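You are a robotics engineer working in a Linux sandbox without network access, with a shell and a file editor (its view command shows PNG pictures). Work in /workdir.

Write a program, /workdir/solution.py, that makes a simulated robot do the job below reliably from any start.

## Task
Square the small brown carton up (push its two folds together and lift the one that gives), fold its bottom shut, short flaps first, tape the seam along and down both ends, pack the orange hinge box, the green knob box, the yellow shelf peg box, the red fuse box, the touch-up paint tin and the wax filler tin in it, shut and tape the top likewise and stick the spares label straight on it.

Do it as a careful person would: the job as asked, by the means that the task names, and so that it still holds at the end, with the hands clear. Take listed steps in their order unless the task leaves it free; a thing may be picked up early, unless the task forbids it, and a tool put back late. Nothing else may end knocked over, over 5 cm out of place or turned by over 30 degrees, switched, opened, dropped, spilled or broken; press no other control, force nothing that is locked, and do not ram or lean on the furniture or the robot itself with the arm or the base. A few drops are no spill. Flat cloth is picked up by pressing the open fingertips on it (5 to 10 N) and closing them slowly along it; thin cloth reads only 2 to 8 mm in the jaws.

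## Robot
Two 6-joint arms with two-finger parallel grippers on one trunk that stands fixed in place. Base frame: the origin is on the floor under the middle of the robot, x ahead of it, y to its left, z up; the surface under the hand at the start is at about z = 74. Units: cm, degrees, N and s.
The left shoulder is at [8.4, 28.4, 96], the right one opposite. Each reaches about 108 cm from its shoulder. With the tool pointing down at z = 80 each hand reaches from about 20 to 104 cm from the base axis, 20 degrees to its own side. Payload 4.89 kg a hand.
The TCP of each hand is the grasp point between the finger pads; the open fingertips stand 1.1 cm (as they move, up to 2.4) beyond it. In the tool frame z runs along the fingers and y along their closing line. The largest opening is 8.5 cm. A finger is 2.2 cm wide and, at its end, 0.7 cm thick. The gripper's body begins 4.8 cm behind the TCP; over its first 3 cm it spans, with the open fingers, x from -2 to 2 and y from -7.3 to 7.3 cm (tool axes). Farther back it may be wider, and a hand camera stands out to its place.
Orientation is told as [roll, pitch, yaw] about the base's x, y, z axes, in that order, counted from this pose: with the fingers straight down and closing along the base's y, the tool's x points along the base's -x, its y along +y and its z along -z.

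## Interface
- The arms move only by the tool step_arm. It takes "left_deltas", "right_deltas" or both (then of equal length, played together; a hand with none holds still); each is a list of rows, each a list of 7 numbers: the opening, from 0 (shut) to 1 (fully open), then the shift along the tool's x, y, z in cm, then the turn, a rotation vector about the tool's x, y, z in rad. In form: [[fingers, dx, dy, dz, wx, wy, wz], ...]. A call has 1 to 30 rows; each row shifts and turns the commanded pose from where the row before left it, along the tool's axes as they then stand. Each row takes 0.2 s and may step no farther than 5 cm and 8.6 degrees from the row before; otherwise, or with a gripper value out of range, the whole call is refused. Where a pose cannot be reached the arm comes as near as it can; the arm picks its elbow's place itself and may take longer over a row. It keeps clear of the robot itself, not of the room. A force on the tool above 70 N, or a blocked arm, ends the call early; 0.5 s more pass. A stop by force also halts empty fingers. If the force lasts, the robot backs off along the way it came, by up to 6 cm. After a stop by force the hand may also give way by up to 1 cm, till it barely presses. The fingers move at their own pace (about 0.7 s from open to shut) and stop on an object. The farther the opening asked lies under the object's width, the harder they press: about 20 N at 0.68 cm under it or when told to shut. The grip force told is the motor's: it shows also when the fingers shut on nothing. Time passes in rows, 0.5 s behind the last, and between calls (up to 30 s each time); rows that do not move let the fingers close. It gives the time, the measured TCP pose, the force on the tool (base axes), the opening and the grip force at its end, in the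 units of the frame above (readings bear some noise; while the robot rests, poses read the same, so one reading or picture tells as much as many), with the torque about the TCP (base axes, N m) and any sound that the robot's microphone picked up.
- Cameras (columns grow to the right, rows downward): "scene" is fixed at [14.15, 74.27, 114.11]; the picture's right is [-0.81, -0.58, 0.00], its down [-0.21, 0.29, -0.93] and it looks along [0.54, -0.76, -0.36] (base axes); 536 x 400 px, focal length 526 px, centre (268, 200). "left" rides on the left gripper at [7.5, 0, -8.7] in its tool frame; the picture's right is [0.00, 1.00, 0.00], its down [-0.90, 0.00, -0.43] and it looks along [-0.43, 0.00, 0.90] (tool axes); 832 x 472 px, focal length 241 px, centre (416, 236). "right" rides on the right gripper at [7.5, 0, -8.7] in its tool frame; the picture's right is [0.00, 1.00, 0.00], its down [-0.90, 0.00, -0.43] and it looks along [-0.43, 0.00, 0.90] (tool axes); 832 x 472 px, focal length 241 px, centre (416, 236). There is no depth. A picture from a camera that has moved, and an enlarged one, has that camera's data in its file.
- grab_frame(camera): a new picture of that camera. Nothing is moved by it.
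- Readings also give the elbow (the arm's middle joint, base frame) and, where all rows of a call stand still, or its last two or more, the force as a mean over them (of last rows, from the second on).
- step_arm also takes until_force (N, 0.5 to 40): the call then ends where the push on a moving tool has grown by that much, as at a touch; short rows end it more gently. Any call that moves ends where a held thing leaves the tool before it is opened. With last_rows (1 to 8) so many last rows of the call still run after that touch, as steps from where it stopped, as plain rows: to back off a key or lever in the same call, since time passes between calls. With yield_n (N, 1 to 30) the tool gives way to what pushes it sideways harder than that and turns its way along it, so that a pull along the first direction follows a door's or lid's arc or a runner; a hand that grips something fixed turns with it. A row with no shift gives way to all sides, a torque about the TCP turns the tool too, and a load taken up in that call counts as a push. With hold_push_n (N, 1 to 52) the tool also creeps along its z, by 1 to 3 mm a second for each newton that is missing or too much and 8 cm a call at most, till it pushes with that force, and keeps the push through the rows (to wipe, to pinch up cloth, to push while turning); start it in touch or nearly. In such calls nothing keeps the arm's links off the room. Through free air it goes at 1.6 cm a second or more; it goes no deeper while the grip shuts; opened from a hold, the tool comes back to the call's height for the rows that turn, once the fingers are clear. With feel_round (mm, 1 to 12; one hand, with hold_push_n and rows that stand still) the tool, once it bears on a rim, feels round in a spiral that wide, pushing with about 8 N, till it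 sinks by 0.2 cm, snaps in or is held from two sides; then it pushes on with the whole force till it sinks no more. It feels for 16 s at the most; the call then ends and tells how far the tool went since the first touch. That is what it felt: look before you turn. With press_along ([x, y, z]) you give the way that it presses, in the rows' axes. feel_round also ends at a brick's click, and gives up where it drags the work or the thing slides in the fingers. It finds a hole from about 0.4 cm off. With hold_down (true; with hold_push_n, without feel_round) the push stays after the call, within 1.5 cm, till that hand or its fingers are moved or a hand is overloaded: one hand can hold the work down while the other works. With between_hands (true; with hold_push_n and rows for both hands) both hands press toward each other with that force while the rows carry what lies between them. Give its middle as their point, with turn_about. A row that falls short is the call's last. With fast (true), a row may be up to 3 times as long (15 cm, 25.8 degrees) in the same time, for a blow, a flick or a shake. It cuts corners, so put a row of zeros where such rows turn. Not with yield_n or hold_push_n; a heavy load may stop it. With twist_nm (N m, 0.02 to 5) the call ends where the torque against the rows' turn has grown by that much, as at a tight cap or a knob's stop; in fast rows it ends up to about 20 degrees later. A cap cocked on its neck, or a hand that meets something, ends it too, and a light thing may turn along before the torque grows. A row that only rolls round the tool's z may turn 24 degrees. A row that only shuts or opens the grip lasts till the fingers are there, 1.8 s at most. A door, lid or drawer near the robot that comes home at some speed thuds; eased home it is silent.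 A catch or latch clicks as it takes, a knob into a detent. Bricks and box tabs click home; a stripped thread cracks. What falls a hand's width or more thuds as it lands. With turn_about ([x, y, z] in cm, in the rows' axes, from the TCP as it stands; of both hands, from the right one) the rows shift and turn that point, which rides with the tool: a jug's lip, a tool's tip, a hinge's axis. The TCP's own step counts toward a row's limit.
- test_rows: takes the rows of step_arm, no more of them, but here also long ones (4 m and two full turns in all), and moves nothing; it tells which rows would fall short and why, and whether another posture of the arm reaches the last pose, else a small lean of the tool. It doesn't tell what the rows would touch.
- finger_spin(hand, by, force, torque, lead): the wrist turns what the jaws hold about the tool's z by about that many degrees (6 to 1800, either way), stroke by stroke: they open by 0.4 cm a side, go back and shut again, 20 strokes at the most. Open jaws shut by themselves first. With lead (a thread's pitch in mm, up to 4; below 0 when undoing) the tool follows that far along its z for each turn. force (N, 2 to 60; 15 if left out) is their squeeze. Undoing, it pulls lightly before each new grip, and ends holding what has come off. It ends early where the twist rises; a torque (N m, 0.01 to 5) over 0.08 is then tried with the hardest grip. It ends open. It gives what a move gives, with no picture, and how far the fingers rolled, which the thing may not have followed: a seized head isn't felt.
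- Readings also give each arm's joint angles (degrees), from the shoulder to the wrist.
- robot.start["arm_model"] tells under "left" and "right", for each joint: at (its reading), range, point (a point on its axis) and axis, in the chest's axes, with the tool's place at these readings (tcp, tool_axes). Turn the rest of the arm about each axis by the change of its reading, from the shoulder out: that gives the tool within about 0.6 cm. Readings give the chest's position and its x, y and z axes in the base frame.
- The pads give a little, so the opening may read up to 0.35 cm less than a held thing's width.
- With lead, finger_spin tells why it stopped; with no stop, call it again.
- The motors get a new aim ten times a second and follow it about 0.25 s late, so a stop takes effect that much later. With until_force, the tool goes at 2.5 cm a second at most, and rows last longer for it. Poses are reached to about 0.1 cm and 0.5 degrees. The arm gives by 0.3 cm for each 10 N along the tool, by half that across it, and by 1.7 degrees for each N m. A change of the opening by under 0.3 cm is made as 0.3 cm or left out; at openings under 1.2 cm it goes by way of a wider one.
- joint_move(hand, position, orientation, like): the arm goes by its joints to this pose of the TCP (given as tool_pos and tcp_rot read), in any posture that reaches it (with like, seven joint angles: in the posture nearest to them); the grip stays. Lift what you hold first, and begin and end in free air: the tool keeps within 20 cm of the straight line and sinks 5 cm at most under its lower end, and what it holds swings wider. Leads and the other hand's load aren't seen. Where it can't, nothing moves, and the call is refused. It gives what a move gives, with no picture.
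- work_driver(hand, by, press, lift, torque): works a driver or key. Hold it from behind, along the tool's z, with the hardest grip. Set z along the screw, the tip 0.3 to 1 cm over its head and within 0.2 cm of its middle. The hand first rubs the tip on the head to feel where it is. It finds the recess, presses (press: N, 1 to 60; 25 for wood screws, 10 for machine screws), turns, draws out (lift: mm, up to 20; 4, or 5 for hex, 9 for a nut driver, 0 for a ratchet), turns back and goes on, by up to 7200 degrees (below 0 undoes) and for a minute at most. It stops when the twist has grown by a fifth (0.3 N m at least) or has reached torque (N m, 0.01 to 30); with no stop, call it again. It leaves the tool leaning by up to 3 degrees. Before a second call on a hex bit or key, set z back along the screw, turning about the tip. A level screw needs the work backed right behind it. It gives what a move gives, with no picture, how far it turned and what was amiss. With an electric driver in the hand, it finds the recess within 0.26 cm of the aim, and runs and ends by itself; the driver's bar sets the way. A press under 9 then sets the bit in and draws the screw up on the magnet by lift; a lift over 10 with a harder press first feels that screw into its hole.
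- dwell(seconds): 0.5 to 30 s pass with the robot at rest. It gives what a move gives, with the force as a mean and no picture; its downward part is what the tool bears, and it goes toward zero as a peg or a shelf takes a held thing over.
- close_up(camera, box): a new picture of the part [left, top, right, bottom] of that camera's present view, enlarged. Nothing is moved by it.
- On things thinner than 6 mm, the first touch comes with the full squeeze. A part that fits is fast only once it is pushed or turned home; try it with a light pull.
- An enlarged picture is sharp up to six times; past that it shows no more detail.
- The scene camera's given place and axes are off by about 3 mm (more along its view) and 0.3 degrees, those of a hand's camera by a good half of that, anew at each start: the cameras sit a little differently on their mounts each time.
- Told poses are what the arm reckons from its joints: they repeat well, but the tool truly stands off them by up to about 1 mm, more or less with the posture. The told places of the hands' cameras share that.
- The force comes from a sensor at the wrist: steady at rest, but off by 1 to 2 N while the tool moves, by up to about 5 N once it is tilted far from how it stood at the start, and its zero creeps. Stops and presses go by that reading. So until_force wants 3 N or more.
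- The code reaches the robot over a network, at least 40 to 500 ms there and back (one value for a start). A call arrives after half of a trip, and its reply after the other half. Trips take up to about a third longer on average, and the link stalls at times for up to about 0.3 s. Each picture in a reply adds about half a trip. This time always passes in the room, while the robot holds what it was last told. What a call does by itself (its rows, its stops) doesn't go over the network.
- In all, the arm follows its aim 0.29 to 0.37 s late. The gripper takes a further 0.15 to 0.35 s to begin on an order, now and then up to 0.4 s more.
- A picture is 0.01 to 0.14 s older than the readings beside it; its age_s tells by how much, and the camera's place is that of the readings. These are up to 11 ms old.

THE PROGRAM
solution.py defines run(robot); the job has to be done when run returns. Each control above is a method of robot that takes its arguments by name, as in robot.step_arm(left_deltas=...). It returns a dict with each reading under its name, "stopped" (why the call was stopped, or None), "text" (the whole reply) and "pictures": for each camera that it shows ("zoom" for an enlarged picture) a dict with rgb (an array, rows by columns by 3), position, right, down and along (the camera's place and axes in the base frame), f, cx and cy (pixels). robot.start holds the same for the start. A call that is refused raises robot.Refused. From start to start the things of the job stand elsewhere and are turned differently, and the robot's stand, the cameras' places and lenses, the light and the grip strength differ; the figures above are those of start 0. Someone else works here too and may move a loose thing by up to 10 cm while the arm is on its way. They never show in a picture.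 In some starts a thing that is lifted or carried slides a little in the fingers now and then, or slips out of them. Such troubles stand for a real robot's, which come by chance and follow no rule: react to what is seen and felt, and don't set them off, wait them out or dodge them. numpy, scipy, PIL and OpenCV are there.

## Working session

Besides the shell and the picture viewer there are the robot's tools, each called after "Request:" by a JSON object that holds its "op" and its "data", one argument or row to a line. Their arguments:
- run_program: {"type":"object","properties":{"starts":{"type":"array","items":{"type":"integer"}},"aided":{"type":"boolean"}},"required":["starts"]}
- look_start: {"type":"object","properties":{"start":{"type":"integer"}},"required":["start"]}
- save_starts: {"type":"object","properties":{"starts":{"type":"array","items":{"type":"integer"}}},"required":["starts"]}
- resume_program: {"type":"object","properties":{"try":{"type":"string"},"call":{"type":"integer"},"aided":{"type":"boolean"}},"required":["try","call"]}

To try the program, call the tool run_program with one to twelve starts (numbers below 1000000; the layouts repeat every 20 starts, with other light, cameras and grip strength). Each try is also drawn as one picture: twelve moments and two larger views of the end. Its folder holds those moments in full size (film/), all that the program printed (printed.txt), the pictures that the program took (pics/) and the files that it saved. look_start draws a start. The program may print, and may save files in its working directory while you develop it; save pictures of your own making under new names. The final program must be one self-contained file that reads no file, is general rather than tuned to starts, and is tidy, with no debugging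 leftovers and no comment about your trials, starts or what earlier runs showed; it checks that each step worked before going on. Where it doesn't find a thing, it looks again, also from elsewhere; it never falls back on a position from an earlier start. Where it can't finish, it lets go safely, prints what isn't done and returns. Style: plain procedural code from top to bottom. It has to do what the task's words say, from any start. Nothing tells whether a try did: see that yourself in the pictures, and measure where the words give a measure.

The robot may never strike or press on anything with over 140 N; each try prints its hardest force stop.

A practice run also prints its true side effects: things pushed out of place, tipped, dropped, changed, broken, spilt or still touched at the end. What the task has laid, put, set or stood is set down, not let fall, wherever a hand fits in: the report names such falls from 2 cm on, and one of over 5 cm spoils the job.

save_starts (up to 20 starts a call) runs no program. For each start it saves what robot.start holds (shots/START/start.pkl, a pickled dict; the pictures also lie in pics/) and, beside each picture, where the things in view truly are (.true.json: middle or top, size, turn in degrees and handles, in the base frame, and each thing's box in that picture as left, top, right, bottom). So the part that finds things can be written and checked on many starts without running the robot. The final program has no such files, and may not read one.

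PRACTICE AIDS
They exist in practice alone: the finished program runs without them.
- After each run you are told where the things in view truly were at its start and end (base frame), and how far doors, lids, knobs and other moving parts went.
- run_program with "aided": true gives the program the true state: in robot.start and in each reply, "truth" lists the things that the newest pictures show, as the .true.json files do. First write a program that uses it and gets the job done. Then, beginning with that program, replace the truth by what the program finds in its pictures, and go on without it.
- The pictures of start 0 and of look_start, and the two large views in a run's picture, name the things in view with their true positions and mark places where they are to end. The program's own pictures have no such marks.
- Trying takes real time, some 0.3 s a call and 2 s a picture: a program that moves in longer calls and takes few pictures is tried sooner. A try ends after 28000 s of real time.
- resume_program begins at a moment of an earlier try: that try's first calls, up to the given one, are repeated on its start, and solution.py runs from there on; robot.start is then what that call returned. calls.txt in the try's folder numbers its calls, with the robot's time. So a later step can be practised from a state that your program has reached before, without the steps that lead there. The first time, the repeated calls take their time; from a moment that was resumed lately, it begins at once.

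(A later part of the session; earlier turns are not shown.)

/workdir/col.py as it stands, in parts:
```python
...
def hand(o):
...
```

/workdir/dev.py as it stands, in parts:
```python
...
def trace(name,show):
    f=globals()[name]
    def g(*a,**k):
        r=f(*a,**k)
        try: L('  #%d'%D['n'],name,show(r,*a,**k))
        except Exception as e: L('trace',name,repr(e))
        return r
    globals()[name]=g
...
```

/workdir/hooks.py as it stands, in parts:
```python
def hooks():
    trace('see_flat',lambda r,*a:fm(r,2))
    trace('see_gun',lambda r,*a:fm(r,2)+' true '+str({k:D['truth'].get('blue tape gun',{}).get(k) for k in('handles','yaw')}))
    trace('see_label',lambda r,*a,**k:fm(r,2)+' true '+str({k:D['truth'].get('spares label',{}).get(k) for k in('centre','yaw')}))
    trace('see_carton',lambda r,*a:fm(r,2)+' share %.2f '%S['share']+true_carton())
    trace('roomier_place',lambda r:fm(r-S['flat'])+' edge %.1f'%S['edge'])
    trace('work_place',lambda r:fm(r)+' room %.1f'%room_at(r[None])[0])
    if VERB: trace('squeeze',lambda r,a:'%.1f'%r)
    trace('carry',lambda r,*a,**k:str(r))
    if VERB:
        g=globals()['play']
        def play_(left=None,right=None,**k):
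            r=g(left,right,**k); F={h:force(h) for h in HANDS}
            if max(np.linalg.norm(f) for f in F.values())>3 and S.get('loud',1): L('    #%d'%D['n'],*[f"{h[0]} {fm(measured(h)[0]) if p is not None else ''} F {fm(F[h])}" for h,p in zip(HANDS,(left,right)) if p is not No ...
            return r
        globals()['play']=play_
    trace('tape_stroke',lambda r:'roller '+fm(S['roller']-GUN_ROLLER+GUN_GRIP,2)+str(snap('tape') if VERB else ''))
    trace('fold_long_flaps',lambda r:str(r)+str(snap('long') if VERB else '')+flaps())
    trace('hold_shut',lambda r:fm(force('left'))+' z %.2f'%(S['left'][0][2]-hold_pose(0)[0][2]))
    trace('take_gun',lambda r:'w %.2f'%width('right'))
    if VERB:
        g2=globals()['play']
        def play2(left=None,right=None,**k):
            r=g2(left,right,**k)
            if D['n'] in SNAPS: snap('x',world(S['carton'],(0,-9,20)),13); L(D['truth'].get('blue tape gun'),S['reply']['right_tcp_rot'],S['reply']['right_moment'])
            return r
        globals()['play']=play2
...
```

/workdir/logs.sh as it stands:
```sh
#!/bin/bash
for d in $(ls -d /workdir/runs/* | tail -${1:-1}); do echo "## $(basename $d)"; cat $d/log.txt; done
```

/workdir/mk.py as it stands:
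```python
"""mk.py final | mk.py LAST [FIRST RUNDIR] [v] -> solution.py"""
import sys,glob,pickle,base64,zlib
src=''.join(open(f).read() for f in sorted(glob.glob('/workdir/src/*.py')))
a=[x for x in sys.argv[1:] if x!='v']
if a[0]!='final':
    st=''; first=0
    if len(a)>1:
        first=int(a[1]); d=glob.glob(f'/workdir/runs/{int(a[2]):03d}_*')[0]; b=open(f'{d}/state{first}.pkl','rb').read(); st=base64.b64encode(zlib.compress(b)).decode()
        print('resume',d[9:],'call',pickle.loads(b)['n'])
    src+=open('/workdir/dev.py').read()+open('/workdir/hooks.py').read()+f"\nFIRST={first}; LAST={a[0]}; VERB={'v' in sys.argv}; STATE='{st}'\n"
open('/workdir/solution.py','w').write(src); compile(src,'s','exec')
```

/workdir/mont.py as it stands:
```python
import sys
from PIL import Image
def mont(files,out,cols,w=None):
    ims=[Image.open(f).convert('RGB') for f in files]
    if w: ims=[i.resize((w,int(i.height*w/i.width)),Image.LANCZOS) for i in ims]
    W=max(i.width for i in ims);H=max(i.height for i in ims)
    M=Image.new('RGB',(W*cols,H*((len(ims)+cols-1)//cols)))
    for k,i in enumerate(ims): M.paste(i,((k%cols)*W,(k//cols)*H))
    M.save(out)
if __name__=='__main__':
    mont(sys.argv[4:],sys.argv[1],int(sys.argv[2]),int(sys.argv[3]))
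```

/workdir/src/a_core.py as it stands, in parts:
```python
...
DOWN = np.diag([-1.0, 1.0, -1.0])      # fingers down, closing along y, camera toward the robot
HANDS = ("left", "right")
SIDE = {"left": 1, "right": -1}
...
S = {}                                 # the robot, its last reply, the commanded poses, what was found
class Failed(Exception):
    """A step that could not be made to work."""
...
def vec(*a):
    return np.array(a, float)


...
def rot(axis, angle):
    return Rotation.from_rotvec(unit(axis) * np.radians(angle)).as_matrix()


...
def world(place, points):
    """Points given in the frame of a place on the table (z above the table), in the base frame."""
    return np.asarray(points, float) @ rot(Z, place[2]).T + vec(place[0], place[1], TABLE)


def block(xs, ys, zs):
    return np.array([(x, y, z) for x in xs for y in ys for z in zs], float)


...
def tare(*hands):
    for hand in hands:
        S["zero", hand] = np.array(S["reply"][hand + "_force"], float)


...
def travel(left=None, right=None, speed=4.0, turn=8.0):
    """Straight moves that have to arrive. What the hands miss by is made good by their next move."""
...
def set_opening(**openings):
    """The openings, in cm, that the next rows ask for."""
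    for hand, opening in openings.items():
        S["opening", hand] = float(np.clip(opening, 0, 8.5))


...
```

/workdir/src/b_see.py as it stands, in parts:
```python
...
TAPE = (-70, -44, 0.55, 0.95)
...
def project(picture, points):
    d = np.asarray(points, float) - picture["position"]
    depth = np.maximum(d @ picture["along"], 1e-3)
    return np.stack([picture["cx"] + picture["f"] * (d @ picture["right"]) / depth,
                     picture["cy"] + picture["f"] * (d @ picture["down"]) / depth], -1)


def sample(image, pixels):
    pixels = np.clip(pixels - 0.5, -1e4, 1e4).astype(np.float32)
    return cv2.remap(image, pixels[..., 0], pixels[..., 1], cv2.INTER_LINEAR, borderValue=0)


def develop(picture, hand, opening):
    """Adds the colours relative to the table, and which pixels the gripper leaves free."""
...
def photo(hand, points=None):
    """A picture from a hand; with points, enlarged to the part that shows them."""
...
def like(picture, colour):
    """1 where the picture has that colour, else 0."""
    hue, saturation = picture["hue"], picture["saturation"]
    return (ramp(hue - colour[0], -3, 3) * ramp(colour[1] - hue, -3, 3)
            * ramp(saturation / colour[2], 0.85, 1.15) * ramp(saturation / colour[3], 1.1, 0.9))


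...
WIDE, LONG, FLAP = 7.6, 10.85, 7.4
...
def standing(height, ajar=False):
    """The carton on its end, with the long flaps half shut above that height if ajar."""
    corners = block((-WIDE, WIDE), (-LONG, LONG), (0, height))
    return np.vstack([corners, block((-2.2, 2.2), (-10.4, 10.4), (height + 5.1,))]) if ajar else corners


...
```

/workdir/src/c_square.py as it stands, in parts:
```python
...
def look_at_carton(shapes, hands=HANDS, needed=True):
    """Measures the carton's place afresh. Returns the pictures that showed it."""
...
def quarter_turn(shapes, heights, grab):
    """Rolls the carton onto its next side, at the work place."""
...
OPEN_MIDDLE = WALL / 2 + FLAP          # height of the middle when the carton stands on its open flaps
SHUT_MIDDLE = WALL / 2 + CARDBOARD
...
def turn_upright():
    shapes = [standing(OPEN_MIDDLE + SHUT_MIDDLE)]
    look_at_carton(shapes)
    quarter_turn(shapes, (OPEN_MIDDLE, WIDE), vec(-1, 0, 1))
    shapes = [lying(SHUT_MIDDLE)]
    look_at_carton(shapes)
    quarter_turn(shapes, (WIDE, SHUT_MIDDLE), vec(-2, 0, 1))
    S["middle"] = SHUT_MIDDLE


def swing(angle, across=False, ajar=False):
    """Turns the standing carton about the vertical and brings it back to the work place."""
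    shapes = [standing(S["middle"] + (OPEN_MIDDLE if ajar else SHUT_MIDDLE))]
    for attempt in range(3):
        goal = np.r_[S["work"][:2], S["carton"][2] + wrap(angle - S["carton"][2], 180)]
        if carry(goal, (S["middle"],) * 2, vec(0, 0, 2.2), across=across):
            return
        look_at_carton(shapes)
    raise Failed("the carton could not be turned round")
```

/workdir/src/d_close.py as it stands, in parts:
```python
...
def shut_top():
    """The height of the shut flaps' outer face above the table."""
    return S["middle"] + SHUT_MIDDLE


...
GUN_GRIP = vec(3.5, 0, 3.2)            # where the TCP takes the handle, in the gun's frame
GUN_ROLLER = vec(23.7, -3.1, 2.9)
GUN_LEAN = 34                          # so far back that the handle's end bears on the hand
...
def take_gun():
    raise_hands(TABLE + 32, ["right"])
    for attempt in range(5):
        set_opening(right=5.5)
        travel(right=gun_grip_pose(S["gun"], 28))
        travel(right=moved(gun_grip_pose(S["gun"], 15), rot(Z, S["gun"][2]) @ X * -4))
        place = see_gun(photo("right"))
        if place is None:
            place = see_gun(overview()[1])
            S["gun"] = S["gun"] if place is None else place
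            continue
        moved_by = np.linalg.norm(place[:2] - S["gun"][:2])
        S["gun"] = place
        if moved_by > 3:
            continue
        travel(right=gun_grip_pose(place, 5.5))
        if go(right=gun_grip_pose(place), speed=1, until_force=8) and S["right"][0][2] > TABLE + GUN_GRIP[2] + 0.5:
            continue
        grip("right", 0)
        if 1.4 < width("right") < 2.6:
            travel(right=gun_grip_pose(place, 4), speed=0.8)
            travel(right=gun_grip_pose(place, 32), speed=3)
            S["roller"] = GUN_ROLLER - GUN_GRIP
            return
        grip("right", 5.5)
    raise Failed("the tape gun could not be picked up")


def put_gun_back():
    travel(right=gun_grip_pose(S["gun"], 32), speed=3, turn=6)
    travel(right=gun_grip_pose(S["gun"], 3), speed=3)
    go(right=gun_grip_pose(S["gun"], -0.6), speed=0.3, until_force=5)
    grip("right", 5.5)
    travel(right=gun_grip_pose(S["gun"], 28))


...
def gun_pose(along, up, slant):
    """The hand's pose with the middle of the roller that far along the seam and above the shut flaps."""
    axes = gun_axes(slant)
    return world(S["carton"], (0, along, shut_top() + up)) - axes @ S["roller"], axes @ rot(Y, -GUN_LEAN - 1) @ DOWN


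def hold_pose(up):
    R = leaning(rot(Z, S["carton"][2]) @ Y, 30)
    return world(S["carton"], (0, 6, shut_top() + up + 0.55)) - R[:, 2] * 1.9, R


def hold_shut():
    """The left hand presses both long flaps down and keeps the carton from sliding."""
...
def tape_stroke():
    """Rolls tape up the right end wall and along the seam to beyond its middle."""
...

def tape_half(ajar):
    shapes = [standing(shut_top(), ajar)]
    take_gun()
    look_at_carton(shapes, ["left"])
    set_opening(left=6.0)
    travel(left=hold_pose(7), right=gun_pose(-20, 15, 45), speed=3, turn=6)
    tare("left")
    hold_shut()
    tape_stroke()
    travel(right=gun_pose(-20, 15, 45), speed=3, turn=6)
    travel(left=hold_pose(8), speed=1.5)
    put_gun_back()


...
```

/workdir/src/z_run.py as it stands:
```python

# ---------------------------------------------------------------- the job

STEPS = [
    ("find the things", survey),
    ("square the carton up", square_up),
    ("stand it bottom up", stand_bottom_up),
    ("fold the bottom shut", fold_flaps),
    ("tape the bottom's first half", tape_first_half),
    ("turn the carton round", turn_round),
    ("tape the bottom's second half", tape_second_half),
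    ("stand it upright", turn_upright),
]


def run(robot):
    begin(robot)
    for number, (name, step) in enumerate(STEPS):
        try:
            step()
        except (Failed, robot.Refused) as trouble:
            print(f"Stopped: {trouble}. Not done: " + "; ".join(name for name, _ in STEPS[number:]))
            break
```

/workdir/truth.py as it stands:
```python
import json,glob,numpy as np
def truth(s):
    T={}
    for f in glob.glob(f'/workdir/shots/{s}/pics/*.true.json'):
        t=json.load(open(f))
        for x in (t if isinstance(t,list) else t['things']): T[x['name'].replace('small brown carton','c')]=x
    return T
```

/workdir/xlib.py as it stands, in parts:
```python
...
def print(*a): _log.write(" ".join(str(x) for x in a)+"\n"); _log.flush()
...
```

```bash
cd /workdir && ./logs.sh 1; python3 mont.py v/a.png 4 330 runs/047_start17/g*.png
```

```text
## 047_start17
== 6 x (call 160, clock 364, real 1) 
   #161 right off 0.42 F 0.5,0.9,-0.4
  #164 see_gun 61.92,-18.86,-15.54 true {'handles': [[61.9, -19.0, 76.9]], 'yaw': -15.0}
  #169 take_gun w 2.21
  #171 see_carton 63.01,6.87,-1.20 share 0.82 true c 70.6,6.9,86.4 y89.0 t90 rbf=90 lbf=90 rw=91 lw=91 fbf=87 bbf=86
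{'name': 'blue tape gun', 'centre': [63.2, -26.5, 113.4], 'size': [30.7, 12.5, 5.8], 'yaw': 76.0, 'tilt': 96, 'foot_top_z': [97.9, 128.9], 'handles': [[61.6, -31.8, 121.2]]}
{'name': 'blue tape gun', 'centre': [63.2, -20.5, 111.5], 'size': [30.7, 12.5, 5.8], 'yaw': 65.0, 'tilt': 98, 'foot_top_z': [94.7, 128.3], 'handles': [[61.8, -22.0, 120.8]]}
{'name': 'blue tape gun', 'centre': [63.2, -19.2, 110.6], 'size': [30.7, 12.5, 5.8], 'yaw': 73.0, 'tilt': 97, 'foot_top_z': [94.2, 127.0], 'handles': [[61.7, -23.0, 119.2]]}
== end (call 178, clock 398, real 43) {'left': (68, 'j5', 169), 'right': (15, 'j6', 174)}
```

View /workdir/v/a.png

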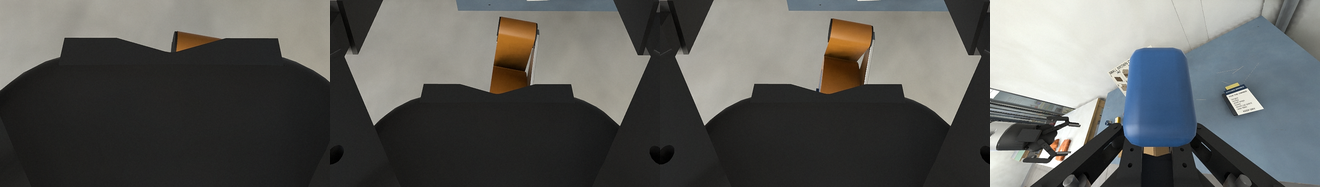

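```bash
cd /workdir && cat > off.py <<'E'
import glob,json,sys
exec(''.join(open(f).read() for f in sorted(glob.glob('/workdir/src/*.py'))))
from PIL import Image
np.set_printoptions(precision=2,suppress=True,linewidth=220)
def load(path,hand,opening=8.5):
    j=json.load(open(path[:-4]+'.json'))
    return j
E
cat runs/044_start17/pics/254_right.json; sed -n 1,30p rect.py; head -20 vt.py
```

```text
{"position": [62.97, -16.56, 116.83], "right": [-1.0, 0.0024, -0.001], "down": [0.0011, 0.7285, 0.6851], "along": [0.0023, 0.6851, -0.7285], "f": 241.3, "cx": 416.0, "cy": 236.0, "age_s": 0.047}import numpy as np,json,cv2
from PIL import Image
def load(f):
    p=json.load(open(f+'.json')); p={k:np.array(v) for k,v in p.items()}; p['rgb']=np.array(Image.open(f+'.png').convert('RGB')); return p
def plane(p,o,u,v,ur,vr,s):
    U,V=np.meshgrid(np.arange(ur[0],ur[1],1/s),np.arange(vr[1],vr[0],-1/s))
    d=np.array(o)+U[...,None]*np.array(u)+V[...,None]*np.array(v)-p['position']; z=d@p['along']
    return cv2.remap(p['rgb'],(p['cx']+p['f']*(d@p['right'])/z-.5).astype('f4'),(p['cy']+p['f']*(d@p['down'])/z-.5).astype('f4'),cv2.INTER_CUBIC)
def grid(im,ur,vr,s,st=1):
    im=im.copy()
    for a in range(int(np.ceil(ur[0])),int(ur[1])+1,st):
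        x=int((a-ur[0])*s); im[::3,x:x+1]=(255,255,0); cv2.putText(im,str(a),(x+2,12),0,.4,(255,255,0))
    for a in range(int(np.ceil(vr[0])),int(vr[1])+1,st):
        y=int((vr[1]-a)*s); im[y:y+1,::3]=(255,255,0); cv2.putText(im,str(a),(2,y-2),0,.4,(255,255,0))
    return im
import pickle,sys,time
exec(open('/workdir/src/a_core.py').read()+open('/workdir/src/b_see.py').read())
from truth import truth
np.set_printoptions(precision=2,suppress=True,linewidth=200)
E={};miss={};wrong=[]
def vis(p,P):
    u=project(p,P); return sample(p['free'].astype('f4'),u[None]).min()>.99
for s in range(int(sys.argv[1]),int(sys.argv[2])):
    T=truth(s); D=pickle.load(open(f'/workdir/shots/{s}/start.pkl','rb'))['pictures']; S.clear()
    for c in HANDS:
        p=develop(dict(D[c]),c,8.5); jobs=[]; W=1-around(np.array(T['c']['centre'])[:2]+(5,-50),25)
        for n in ITEMS:
            if n in T: o=T[n]; jobs.append((n,vec(*o['centre'][:2],o['yaw']),item_corners(n),lambda n=n:see_item(p,n,W),1e-9 if ITEMS[n][1] else 180))
        o=T['c']; h=o['yaw']+90; jobs.append(('flat',np.r_[(np.array(o['centre'])+rot(Z,h)@vec(0,-7.25,0))[:2],h],FLAT*.75,lambda:see_flat([p]),360))
        if 'blue tape gun' in T: o=T['blue tape gun']; jobs.append(('gun',vec(*o['handles'][0][:2],o['yaw']),np.vstack([GUN_HANDLE,drum(13,3,4,(5,))]),lambda:see_gun(p),360))
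        if 'spares label' in T: o=T['spares label']; jobs.append(('label',vec(*o['centre'][:2],o['yaw']+90),block((-5,5),(-3.5,3.5),(7.5,)),lambda:see_label(p),360))
        for n,tp,C,f,per in jobs:
            r=f(); v=vis(p,world(tp,C))
            if r is None:
                if v: miss.setdefault(n,[]).append(f'{s}{c[0]}')
```

```bash
cd /workdir && cat > off.py <<'E'
import glob,json,sys,pickle
exec(''.join(open(f).read() for f in sorted(glob.glob('/workdir/src/*.py'))))
from PIL import Image
from rect import load
np.set_printoptions(precision=2,suppress=True,linewidth=220)
def state(run,k):
    d=glob.glob(f'/workdir/runs/{run:03d}_*')[0]; S.clear(); S.update(pickle.load(open(f'{d}/state{k}.pkl','rb'))); return d
def pic(d,name,hand=None,opening=8.5): return develop(load(f'{d}/pics/{name}'),hand or name.split('_')[1],opening)
E
python3 - <<'E'
from off import *
d=state(44,7); S['carton']=vec(63.16,7.08,-.93)
for n,side in(('253_left',1),('254_right',-1)):
    p=pic(d,n,opening=4.6)
    for x in(-4.5,-1.2,1.2,4.5):
        top=block((x,),np.arange(-9.6,10,1.75)*side,(18.05,)); wall=block((x,),(side*LONG,),17.85-vec(1.2,2.8,4.5))
        print(n,x,sample(p['saturation'].astype('f4'),project(p,world(S['carton'],np.vstack([top,wall])))[None])[0])
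E
```

```text
253_left -4.5 [0.27 0.38 0.38 0.38 0.38 0.38 0.38 0.38 0.38 0.38 0.37 0.36 0.35 0.36 0.35]
253_left -1.2 [0.34 0.38 0.37 0.39 0.87 0.88 0.86 0.84 0.8  0.73 0.64 0.54 0.71 0.72 0.69]
253_left 1.2 [0.28 0.38 0.38 0.37 0.87 0.9  0.92 0.93 0.91 0.93 0.93 0.9  0.71 0.71 0.66]
253_left 4.5 [0.36 0.38 0.37 0.38 0.37 0.38 0.37 0.37 0.37 0.38 0.38 0.38 0.35 0.37 0.36]
254_right -4.5 [0.07 0.37 0.37 0.37 0.37 0.38 0.37 0.39 0.38 0.38 0.38 0.37 0.39 0.37 0.37]
254_right -1.2 [0.32 0.31 0.33 0.33 0.37 0.41 0.49 0.56 0.38 0.37 0.37 0.36 0.37 0.37 0.37]
254_right 1.2 [0.78 0.78 0.8  0.82 0.83 0.84 0.86 0.87 0.37 0.38 0.37 0.36 0.35 0.36 0.36]
254_right 4.5 [0.17 0.37 0.38 0.38 0.38 0.37 0.37 0.37 0.38 0.38 0.37 0.37 0.36 0.35 0.36]
```

```bash
cd /workdir && python3 - <<'E'
s=open('src/d_close.py').read()
s=s.replace('''            S["roller"] = GUN_ROLLER - GUN_GRIP
''','''            S["roller"], S["gun lean"] = GUN_ROLLER - GUN_GRIP, GUN_LEAN + 5
''')
s=s.replace("axes @ rot(Y, -GUN_LEAN - 1) @ DOWN",'axes @ rot(Y, -S["gun lean"]) @ DOWN')
s=s.replace('''def hold_pose(up):''','''def sight_gun():
    """The gun pivots in the pads until its handle bears on the hand. The left camera tells how far it did."""
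    across = np.arange(-10, 10, 0.05)
    for attempt in range(4):
        travel(right=gun_pose(-16, 6, 25), speed=3, turn=6)
        lines = np.array([world(S["carton"], block(across, (-16,), (shut_top() + up,))) for up in (5.7, 6.2, 6.7)])
        picture = photo("left", lines[1, [0, -1]] + Z * vec(-5, 5)[:, None])
        band = np.median(sample(like(picture, TAPE[:3] + (3,)), project(picture, lines)), 0)
        filled = np.convolve(band, np.where(np.abs(np.arange(-60, 61)) <= 48, 1, -1) / 97, "same")
        if filled.max() < 0.5:
            return False
        off = across[filled.argmax()]
        S["gun lean"] += np.degrees(np.arcsin(off / S["roller"][0]))
        if abs(off) < 1.5:
            return True
    return False


def hold_pose(up):''')
old=s[s.index("def tape_half(ajar):"):]
new='''def tape_shows(pictures, hand):
    """Whether tape lies on the half of the seam on that hand's side, and down the wall there."""
    def orange(picture, along, height):
        points = np.array([world(S["carton"], block((x,), np.multiply(along, SIDE[hand]), height)) for x in (-1.2, 1.2)])
        return sample(like(picture, TAPE[:2] + (0.5, 3)), project(picture, points)).max(0)

    seam = np.maximum(*(orange(picture, np.arange(0.9, 9.5, 1.7), (shut_top() + 0.2,)) for picture in pictures))
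    wall = orange(pictures[HANDS.index(hand)], (LONG,), shut_top() - vec(1.5, 2.8, 4.1))
    return min(seam.min(), wall.min()) > 0.5


def tape_half():
    """Tapes the right half of the seam and the right end wall, and looks whether the tape is there."""
    shapes = [standing(shut_top()), standing(shut_top(), ajar=True)]
    for attempt in range(4):
        take_gun()
        set_opening(left=8.5)
        look_at_carton(shapes, ["left"])
        if sight_gun():
            set_opening(left=6.0)
            travel(left=hold_pose(7))
            tare("left")
            hold_shut()
            tape_stroke()
            travel(left=hold_pose(8), right=gun_pose(-20, 15, 45), speed=3, turn=6)
        put_gun_back()
        if tape_shows(look_at_carton(shapes), "right"):
            return
    raise Failed("the tape would not stick")


def tape_seam():
    """Tapes one half of the seam, turns the carton round in three goes and tapes the other half."""
    tape_half()
    swing(50)
    look_at_carton([standing(shut_top())])
    swing(130, across=True)
    look_at_carton([standing(shut_top())])
    swing(180)
    tape_half()
'''
s=s.replace(old,new)
open('src/d_close.py','w').write(s)
s=open('src/c_square.py').read()
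s=s.replace('''    shapes = [standing(OPEN_MIDDLE + SHUT_MIDDLE)]
    look_at_carton(shapes)
    quarter_turn(shapes, (OPEN_MIDDLE, WIDE), vec(-1, 0, 1))''','''    quarter_turn([standing(OPEN_MIDDLE + SHUT_MIDDLE)], (OPEN_MIDDLE, WIDE), vec(-1, 0, 1))''')
s=s.replace('''def swing(angle, across=False, ajar=False):''','''def swing(angle, across=False):''').replace('(OPEN_MIDDLE if ajar else SHUT_MIDDLE)','SHUT_MIDDLE')
open('src/c_square.py','w').write(s)
s=open('src/z_run.py').read()
s=s.replace('''    ("tape the bottom's first half", tape_first_half),
    ("turn the carton round", turn_round),
    ("tape the bottom's second half", tape_second_half),
''','''    ("tape the bottom", tape_seam),
''')
open('src/z_run.py','w').write(s)
s=open('hooks.py').read()
s=s[:s.index("    if VERB:\n        g2=")]
s+="""    trace('sight_gun',lambda r:f"{r} lean {S['gun lean']:.1f} "+str({k:D['truth'].get('blue tape gun',{}).get(k) for k in('tilt',)}))
    trace('tape_shows',lambda r,*a:r)
"""
open('hooks.py','w').write(s)
E
python3 mk.py 5
```

```text
(no output)
```

Request:
{"op": "run_program", "data": {
  "starts": [0,2,3,7],
  "aided": true
}}

```text
start 0: the program ran to its end; ended at 122 s after 67 calls; force stops 0; side effects: none; picture: runs/048_start0/film.png
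truly, at the start (base frame, cm): small brown carton middle [63.5, 0.2, 74.2], turned -90.0 degrees; orange hinge box middle [85.9, 25.4, 75.8], turned 108.0 degrees; small brown carton inside top [59.0, 0.2, 81.6], turned -90.0 degrees; green knob box middle [52.3, 38.0, 75.8], turned -6.0 degrees; yellow shelf peg box middle [60.7, 36.8, 75.3], turned -38.0 degrees; red fuse box middle [51.3, 24.7, 75.4], turned 172.0 degrees; touch-up paint tin middle [73.4, 24.5, 76.0], turned -132.0 degrees; wax filler tin middle [61.2, 15.6, 75.2], turned 25.0 degrees; spares label middle [69.3, -49.5, 81.5], turned -90.0 degrees; small brown carton back bottom flap middle [54.7, -14.2, 75.1], turned to 0.0 degrees (shut 90.0, open 0.0); small brown carton right bottom flap middle [55.1, -17.5, 74.4], turned to -0.0 degrees (shut 90.0, open 0.0); small brown carton back wall middle [63.5, -14.2, 75.1], turned to 178.0 degrees (shut 90.0, open 0.0); blue tape gun middle [66.4, -35.1, 76.9], turned 2.0 degrees; small brown carton back top flap middle [72.3, -14.2, 75.1], turned to 0.0 degrees (shut 90.0, open 0.0); small brown carton front bottom flap middle [54.7, 0.2, 74.2], turned to 0.0 degrees (shut 90.0, open 0.0); small brown carton left bottom flap middle [55.1, 3.5, 74.8], turned to 0.0 degrees (shut 90.0, open 0.0)
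truly, at the end (base frame, cm): small brown carton middle [55.0, -0.1, 86.4], turned -93.0 degrees; orange hinge box middle [85.9, 25.4, 75.8], turned 108.0 degrees; small brown carton inside top [62.4, -0.5, 90.9], turned -93.0 degrees; green knob box middle [52.3, 38.0, 75.8], turned -6.0 degrees; yellow shelf peg box middle [60.7, 36.8, 75.3], turned -38.0 degrees; red fuse box middle [51.3, 24.7, 75.4], turned 172.0 degrees; touch-up paint tin middle [73.4, 24.5, 76.0], turned -132.0 degrees; wax filler tin middle [61.2, 15.6, 75.2], turned 25.0 degrees; spares label middle [69.3, -49.5, 81.5], turned -90.0 degrees; small brown carton left bottom flap middle [62.9, 6.7, 91.7], turned to 80.6 degrees (shut 90.0, open 0.0); small brown carton right bottom flap middle [61.9, -7.3, 91.1], turned to 89.9 degrees (shut 90.0, open 0.0); small brown carton front bottom flap middle [55.7, -0.2, 95.1], turned to 10.7 degrees (shut 90.0, open 0.0); small brown carton back bottom flap middle [69.5, -0.6, 95.1], turned to 4.8 degrees (shut 90.0, open 0.0); small brown carton left wall middle [63.0, 10.3, 86.4], turned to 91.4 degrees (shut 90.0, open 0.0); small brown carton right wall middle [61.8, -11.0, 86.4], turned to 91.4 degrees (shut 90.0, open 0.0); small brown carton back wall middle [69.9, -0.6, 86.4], turned to 88.6 degrees (shut 90.0, open 0.0)
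truly, parts that move: small brown carton back bottom flap turns from 90 (shut) to 0 (open) degrees: 0 at the start, 0 to 16.7 on the way, 4.8 at the end; small brown carton right bottom flap turns from 90 (shut) to 0 (open) degrees: -0 at the start, -0 to 164.3 on the way, 89.9 at the end; small brown carton back wall turns from 90 (shut) to 0 (open) degrees: 178 at the start, 45 to 178 on the way, 88.6 at the end; small brown carton back top flap turns from 90 (shut) to 0 (open) degrees: 0 at the start, 0 to 0 on the way, 0 at the end; small brown carton front bottom flap turns from 90 (shut) to 0 (open) degrees: 0 at the start, 0 to 26.9 on the way, 10.7 at the end; small brown carton left bottom flap turns from 90 (shut) to 0 (open) degrees: 0 at the start, 0 to 147.4 on the way, 80.6 at the end; small brown carton left wall turns from 90 (shut) to 0 (open) degrees: 2 at the start, 2 to 135 on the way, 91.4 at the end; small brown carton left top flap turns from 90 (shut) to 0 (open) degrees: 0 at the start, 0 to 0 on the way, 0 at the end

start 2: the program ran to its end; ended at 246 s after 128 calls; force stops 0; side effects: none; picture: runs/048_start2/film.png
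truly, at the start (base frame, cm): small brown carton middle [71.9, 1.8, 74.2], turned -70.0 degrees; orange hinge box middle [89.6, 24.6, 75.8], turned -151.0 degrees; small brown carton inside top [67.7, 0.2, 81.6], turned -70.0 degrees; green knob box middle [75.4, 38.3, 75.8], turned 37.0 degrees; yellow shelf peg box middle [94.3, 7.1, 75.3], turned -16.0 degrees; red fuse box middle [76.7, 23.9, 75.4], turned 104.0 degrees; touch-up paint tin middle [86.2, 34.7, 76.0], turned 106.0 degrees; wax filler tin middle [98.0, 40.1, 75.2], turned -157.0 degrees; spares label middle [83.0, -45.9, 81.5], turned -104.0 degrees; small brown carton back bottom flap middle [68.7, -14.8, 75.1], turned to 0.0 degrees (shut 90.0, open 0.0); small brown carton right bottom flap middle [70.2, -17.8, 74.4], turned to -0.0 degrees (shut 90.0, open 0.0); small brown carton front bottom flap middle [63.7, -1.3, 74.2], turned to 0.0 degrees (shut 90.0, open 0.0); small brown carton left bottom flap middle [62.9, 1.9, 74.8], turned to 0.0 degrees (shut 90.0, open 0.0); small brown carton back wall middle [76.9, -11.8, 75.1], turned to 178.0 degrees (shut 90.0, open 0.0); small brown carton left wall middle [70.8, 4.8, 74.8], turned to 2.0 degrees (shut 90.0, open 0.0); small brown carton left top flap middle [78.6, 7.8, 74.8], turned to 0.0 degrees (shut 90.0, open 0.0)
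truly, at the end (base frame, cm): small brown carton middle [67.6, -2.7, 86.4], turned -40.0 degrees; orange hinge box middle [89.6, 24.6, 75.8], turned -151.0 degrees; small brown carton inside top [72.3, 3.0, 90.9], turned -40.0 degrees; green knob box middle [75.4, 38.3, 75.8], turned 37.0 degrees; yellow shelf peg box middle [94.3, 7.1, 75.3], turned -16.0 degrees; red fuse box middle [76.7, 23.9, 75.4], turned 104.0 degrees; touch-up paint tin middle [86.2, 34.7, 76.0], turned 106.0 degrees; wax filler tin middle [98.0, 40.1, 75.2], turned -157.0 degrees; spares label middle [83.0, -45.9, 81.5], turned -104.0 degrees; small brown carton right bottom flap middle [77.7, -1.4, 91.1], turned to 90.0 degrees (shut 90.0, open 0.0); small brown carton right wall middle [80.5, -3.8, 86.4], turned to 89.8 degrees (shut 90.0, open 0.0); small brown carton left bottom flap middle [66.9, 7.5, 91.1], turned to 90.0 degrees (shut 90.0, open 0.0); small brown carton left wall middle [64.1, 9.8, 86.4], turned to 89.8 degrees (shut 90.0, open 0.0); small brown carton front bottom flap middle [69.9, 0.1, 91.4], turned to 90.3 degrees (shut 90.0, open 0.0); small brown carton back bottom flap middle [74.7, 5.9, 91.4], turned to 90.3 degrees (shut 90.0, open 0.0); small brown carton right top flap middle [80.5, -3.8, 78.0], turned to -0.0 degrees (shut 90.0, open 0.0)
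truly, parts that move: small brown carton back bottom flap turns from 90 (shut) to 0 (open) degrees: 0 at the start, 0 to 90.3 on the way, 90.3 at the end; small brown carton right bottom flap turns from 90 (shut) to 0 (open) degrees: -0 at the start, -0 to 152 on the way, 90 at the end; small brown carton front bottom flap turns from 90 (shut) to 0 (open) degrees: 0 at the start, 0 to 90.3 on the way, 90.3 at the end; small brown carton left bottom flap turns from 90 (shut) to 0 (open) degrees: 0 at the start, 0 to 155.8 on the way, 90 at the end; small brown carton back wall turns from 90 (shut) to 0 (open) degrees: 178 at the start, 45 to 178 on the way, 90.2 at the end; small brown carton left wall turns from 90 (shut) to 0 (open) degrees: 2 at the start, 2 to 135 on the way, 89.8 at the end; small brown carton left top flap turns from 90 (shut) to 0 (open) degrees: 0 at the start, 0 to 0 on the way, 0 at the end; small brown carton back top flap turns from 90 (shut) to 0 (open) degrees: 0 at the start, 0 to 0 on the way, 0 at the end

start 3: the program ran to its end; ended at 446 s after 216 calls; force stops 0; side effects: none; picture: runs/048_start3/film.png
truly, at the start (base frame, cm): small brown carton middle [71.9, 0.1, 74.2], turned -90.0 degrees; orange hinge box middle [73.1, 18.4, 75.8], turned 17.0 degrees; small brown carton inside top [67.5, 0.1, 81.6], turned -90.0 degrees; green knob box middle [68.4, 28.8, 75.8], turned -98.0 degrees; yellow shelf peg box middle [85.2, 32.7, 75.3], turned -114.0 degrees; red fuse box middle [63.9, 18.2, 75.4], turned -167.0 degrees; touch-up paint tin middle [84.5, 16.4, 76.0], turned -20.0 degrees; wax filler tin middle [97.4, 32.5, 75.2], turned 23.0 degrees; spares label middle [89.5, -52.2, 81.5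], turned -51.0 degrees; blue tape gun middle [76.5, -35.8, 76.9], turned -1.0 degrees; small brown carton right bottom flap middle [63.7, -17.7, 74.4], turned to -0.0 degrees (shut 90.0, open 0.0); small brown carton back wall middle [72.0, -14.4, 75.1], turned to 178.0 degrees (shut 90.0, open 0.0); small brown carton back bottom flap middle [63.3, -14.5, 75.1], turned to 0.0 degrees (shut 90.0, open 0.0); small brown carton back top flap middle [80.8, -14.4, 75.1], turned to 0.0 degrees (shut 90.0, open 0.0); label dispenser middle [90.6, -51.3, 77.7], turned -51.0 degrees; small brown carton front bottom flap middle [63.2, 0.0, 74.2], turned to 0.0 degrees (shut 90.0, open 0.0)
truly, at the end (base frame, cm): small brown carton middle [59.6, 0.7, 79.2], turned 90.0 degrees; orange hinge box middle [73.1, 18.4, 75.8], turned 17.0 degrees; green knob box middle [68.4, 28.8, 75.8], turned -98.0 degrees; yellow shelf peg box middle [85.2, 32.7, 75.3], turned -114.0 degrees; red fuse box middle [63.9, 18.2, 75.4], turned -167.0 degrees; touch-up paint tin middle [84.5, 16.4, 76.0], turned -20.0 degrees; wax filler tin middle [97.4, 32.5, 75.2], turned 23.0 degrees; spares label middle [89.5, -52.2, 81.5], turned -51.0 degrees; small brown carton right top flap middle [66.9, 11.4, 87.7], turned to 0.0 degrees (shut 90.0, open 0.0); small brown carton left top flap middle [67.0, -9.9, 87.7], turned to -0.0 degrees (shut 90.0, open 0.0); small brown carton right wall middle [67.0, 11.4, 79.3], turned to 89.9 degrees (shut 90.0, open 0.0); small brown carton left wall middle [67.1, -9.9, 79.3], turned to 89.9 degrees (shut 90.0, open 0.0); small brown carton back top flap middle [74.4, 0.8, 88.1], turned to 0.7 degrees (shut 90.0, open 0.0); small brown carton front top flap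 middle [59.6, 0.7, 88.0], turned to 1.0 degrees (shut 90.0, open 0.0); small brown carton back wall middle [74.5, 0.8, 79.4], turned to 90.1 degrees (shut 90.0, open 0.0); small brown carton back bottom flap middle [70.8, 0.8, 74.2], turned to 89.5 degrees (shut 90.0, open 0.0)
truly, parts that move: small brown carton right bottom flap turns from 90 (shut) to 0 (open) degrees: -0 at the start, -0 to 161.8 on the way, 89.7 at the end; small brown carton back wall turns from 90 (shut) to 0 (open) degrees: 178 at the start, 45 to 178 on the way, 90.1 at the end; small brown carton back bottom flap turns from 90 (shut) to 0 (open) degrees: 0 at the start, 0 to 90.3 on the way, 89.5 at the end; small brown carton back top flap turns from 90 (shut) to 0 (open) degrees: 0 at the start, 0 to 1.6 on the way, 0.7 at the end; small brown carton front bottom flap turns from 90 (shut) to 0 (open) degrees: 0 at the start, 0 to 90.3 on the way, 89.9 at the end; small brown carton left wall turns from 90 (shut) to 0 (open) degrees: 2 at the start, 2 to 135 on the way, 89.9 at the end; small brown carton left top flap turns from 90 (shut) to 0 (open) degrees: 0 at the start, 0 to 0 on the way, -0 at the end; small brown carton left bottom flap turns from 90 (shut) to 0 (open) degrees: 0 at the start, 0 to 148.1 on the way, 89.7 at the end

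start 7: the program ran to its end; ended at 446 s after 219 calls; force stops 0; side effects: none; picture: runs/048_start7/film.png
truly, at the start (base frame, cm): small brown carton middle [61.6, 15.7, 74.2], turned -87.0 degrees; orange hinge box middle [52.3, 42.0, 75.8], turned -4.0 degrees; small brown carton inside top [57.2, 15.5, 81.6], turned -87.0 degrees; green knob box middle [73.0, 43.8, 75.8], turned 26.0 degrees; yellow shelf peg box middle [82.8, -3.8, 75.3], turned -104.0 degrees; red fuse box middle [68.1, 34.7, 75.4], turned -1.0 degrees; touch-up paint tin middle [84.5, 9.7, 76.0], turned -86.0 degrees; wax filler tin middle [86.3, 36.2, 75.2], turned -140.0 degrees; spares label middle [66.3, -49.1, 81.5], turned -101.0 degrees; small brown carton back wall middle [62.3, 1.2, 75.1], turned to 178.0 degrees (shut 90.0, open 0.0); small brown carton back top flap middle [71.0, 1.6, 75.1], turned to 0.0 degrees (shut 90.0, open 0.0); small brown carton back bottom flap middle [53.5, 0.8, 75.1], turned to 0.0 degrees (shut 90.0, open 0.0); small brown carton front top flap middle [70.4, 16.1, 74.2], turned to 0.0 degrees (shut 90.0, open 0.0); blue tape gun middle [72.6, -32.9, 76.9], turned -6.0 degrees; small brown carton front bottom flap middle [52.9, 15.3, 74.2], turned to 0.0 degrees (shut 90.0, open 0.0); small brown carton left wall middle [61.5, 19.0, 74.8], turned to 2.0 degrees (shut 90.0, open 0.0)
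truly, at the end (base frame, cm): small brown carton middle [55.6, 3.0, 79.2], turned 90.0 degrees; orange hinge box middle [52.3, 42.0, 75.8], turned -4.0 degrees; green knob box middle [73.0, 43.8, 75.8], turned 26.0 degrees; yellow shelf peg box middle [82.8, -3.8, 75.3], turned -104.0 degrees; red fuse box middle [68.1, 34.7, 75.4], turned -1.0 degrees; touch-up paint tin middle [84.5, 9.7, 76.0], turned -86.0 degrees; wax filler tin middle [86.3, 36.2, 75.2], turned -140.0 degrees; spares label middle [66.3, -49.1, 81.5], turned -101.0 degrees; small brown carton right top flap middle [63.0, 13.7, 87.6], turned to -0.0 degrees (shut 90.0, open 0.0); small brown carton left top flap middle [63.0, -7.6, 87.6], turned to 0.0 degrees (shut 90.0, open 0.0); small brown carton right wall middle [63.0, 13.7, 79.2], turned to 89.8 degrees (shut 90.0, open 0.0); small brown carton left wall middle [63.0, -7.6, 79.2], turned to 89.8 degrees (shut 90.0, open 0.0); small brown carton back top flap middle [70.4, 3.1, 88.0], turned to 0.8 degrees (shut 90.0, open 0.0); small brown carton front top flap middle [55.6, 3.0, 88.0], turned to 0.8 degrees (shut 90.0, open 0.0); small brown carton back wall middle [70.5, 3.1, 79.2], turned to 90.2 degrees (shut 90.0, open 0.0); blue tape gun middle [72.5, -32.6, 76.9], turned -7.0 degrees
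truly, parts that move: small brown carton back wall turns from 90 (shut) to 0 (open) degrees: 178 at the start, 45 to 178 on the way, 90.2 at the end; small brown carton back top flap turns from 90 (shut) to 0 (open) degrees: 0 at the start, 0 to 0.9 on the way, 0.8 at the end; small brown carton back bottom flap turns from 90 (shut) to 0 (open) degrees: 0 at the start, 0 to 90.3 on the way, 90.3 at the end; small brown carton front top flap turns from 90 (shut) to 0 (open) degrees: 0 at the start, 0 to 0.8 on the way, 0.8 at the end; small brown carton front bottom flap turns from 90 (shut) to 0 (open) degrees: 0 at the start, 0 to 90.3 on the way, 90.3 at the end; small brown carton left wall turns from 90 (shut) to 0 (open) degrees: 2 at the start, 2 to 135 on the way, 89.8 at the end; small brown carton left top flap turns from 90 (shut) to 0 (open) degrees: 0 at the start, 0 to 0 on the way, 0 at the end; small brown carton left bottom flap turns from 90 (shut) to 0 (open) degrees: 0 at the start, 0 to 156.4 on the way, 90 at the end
```

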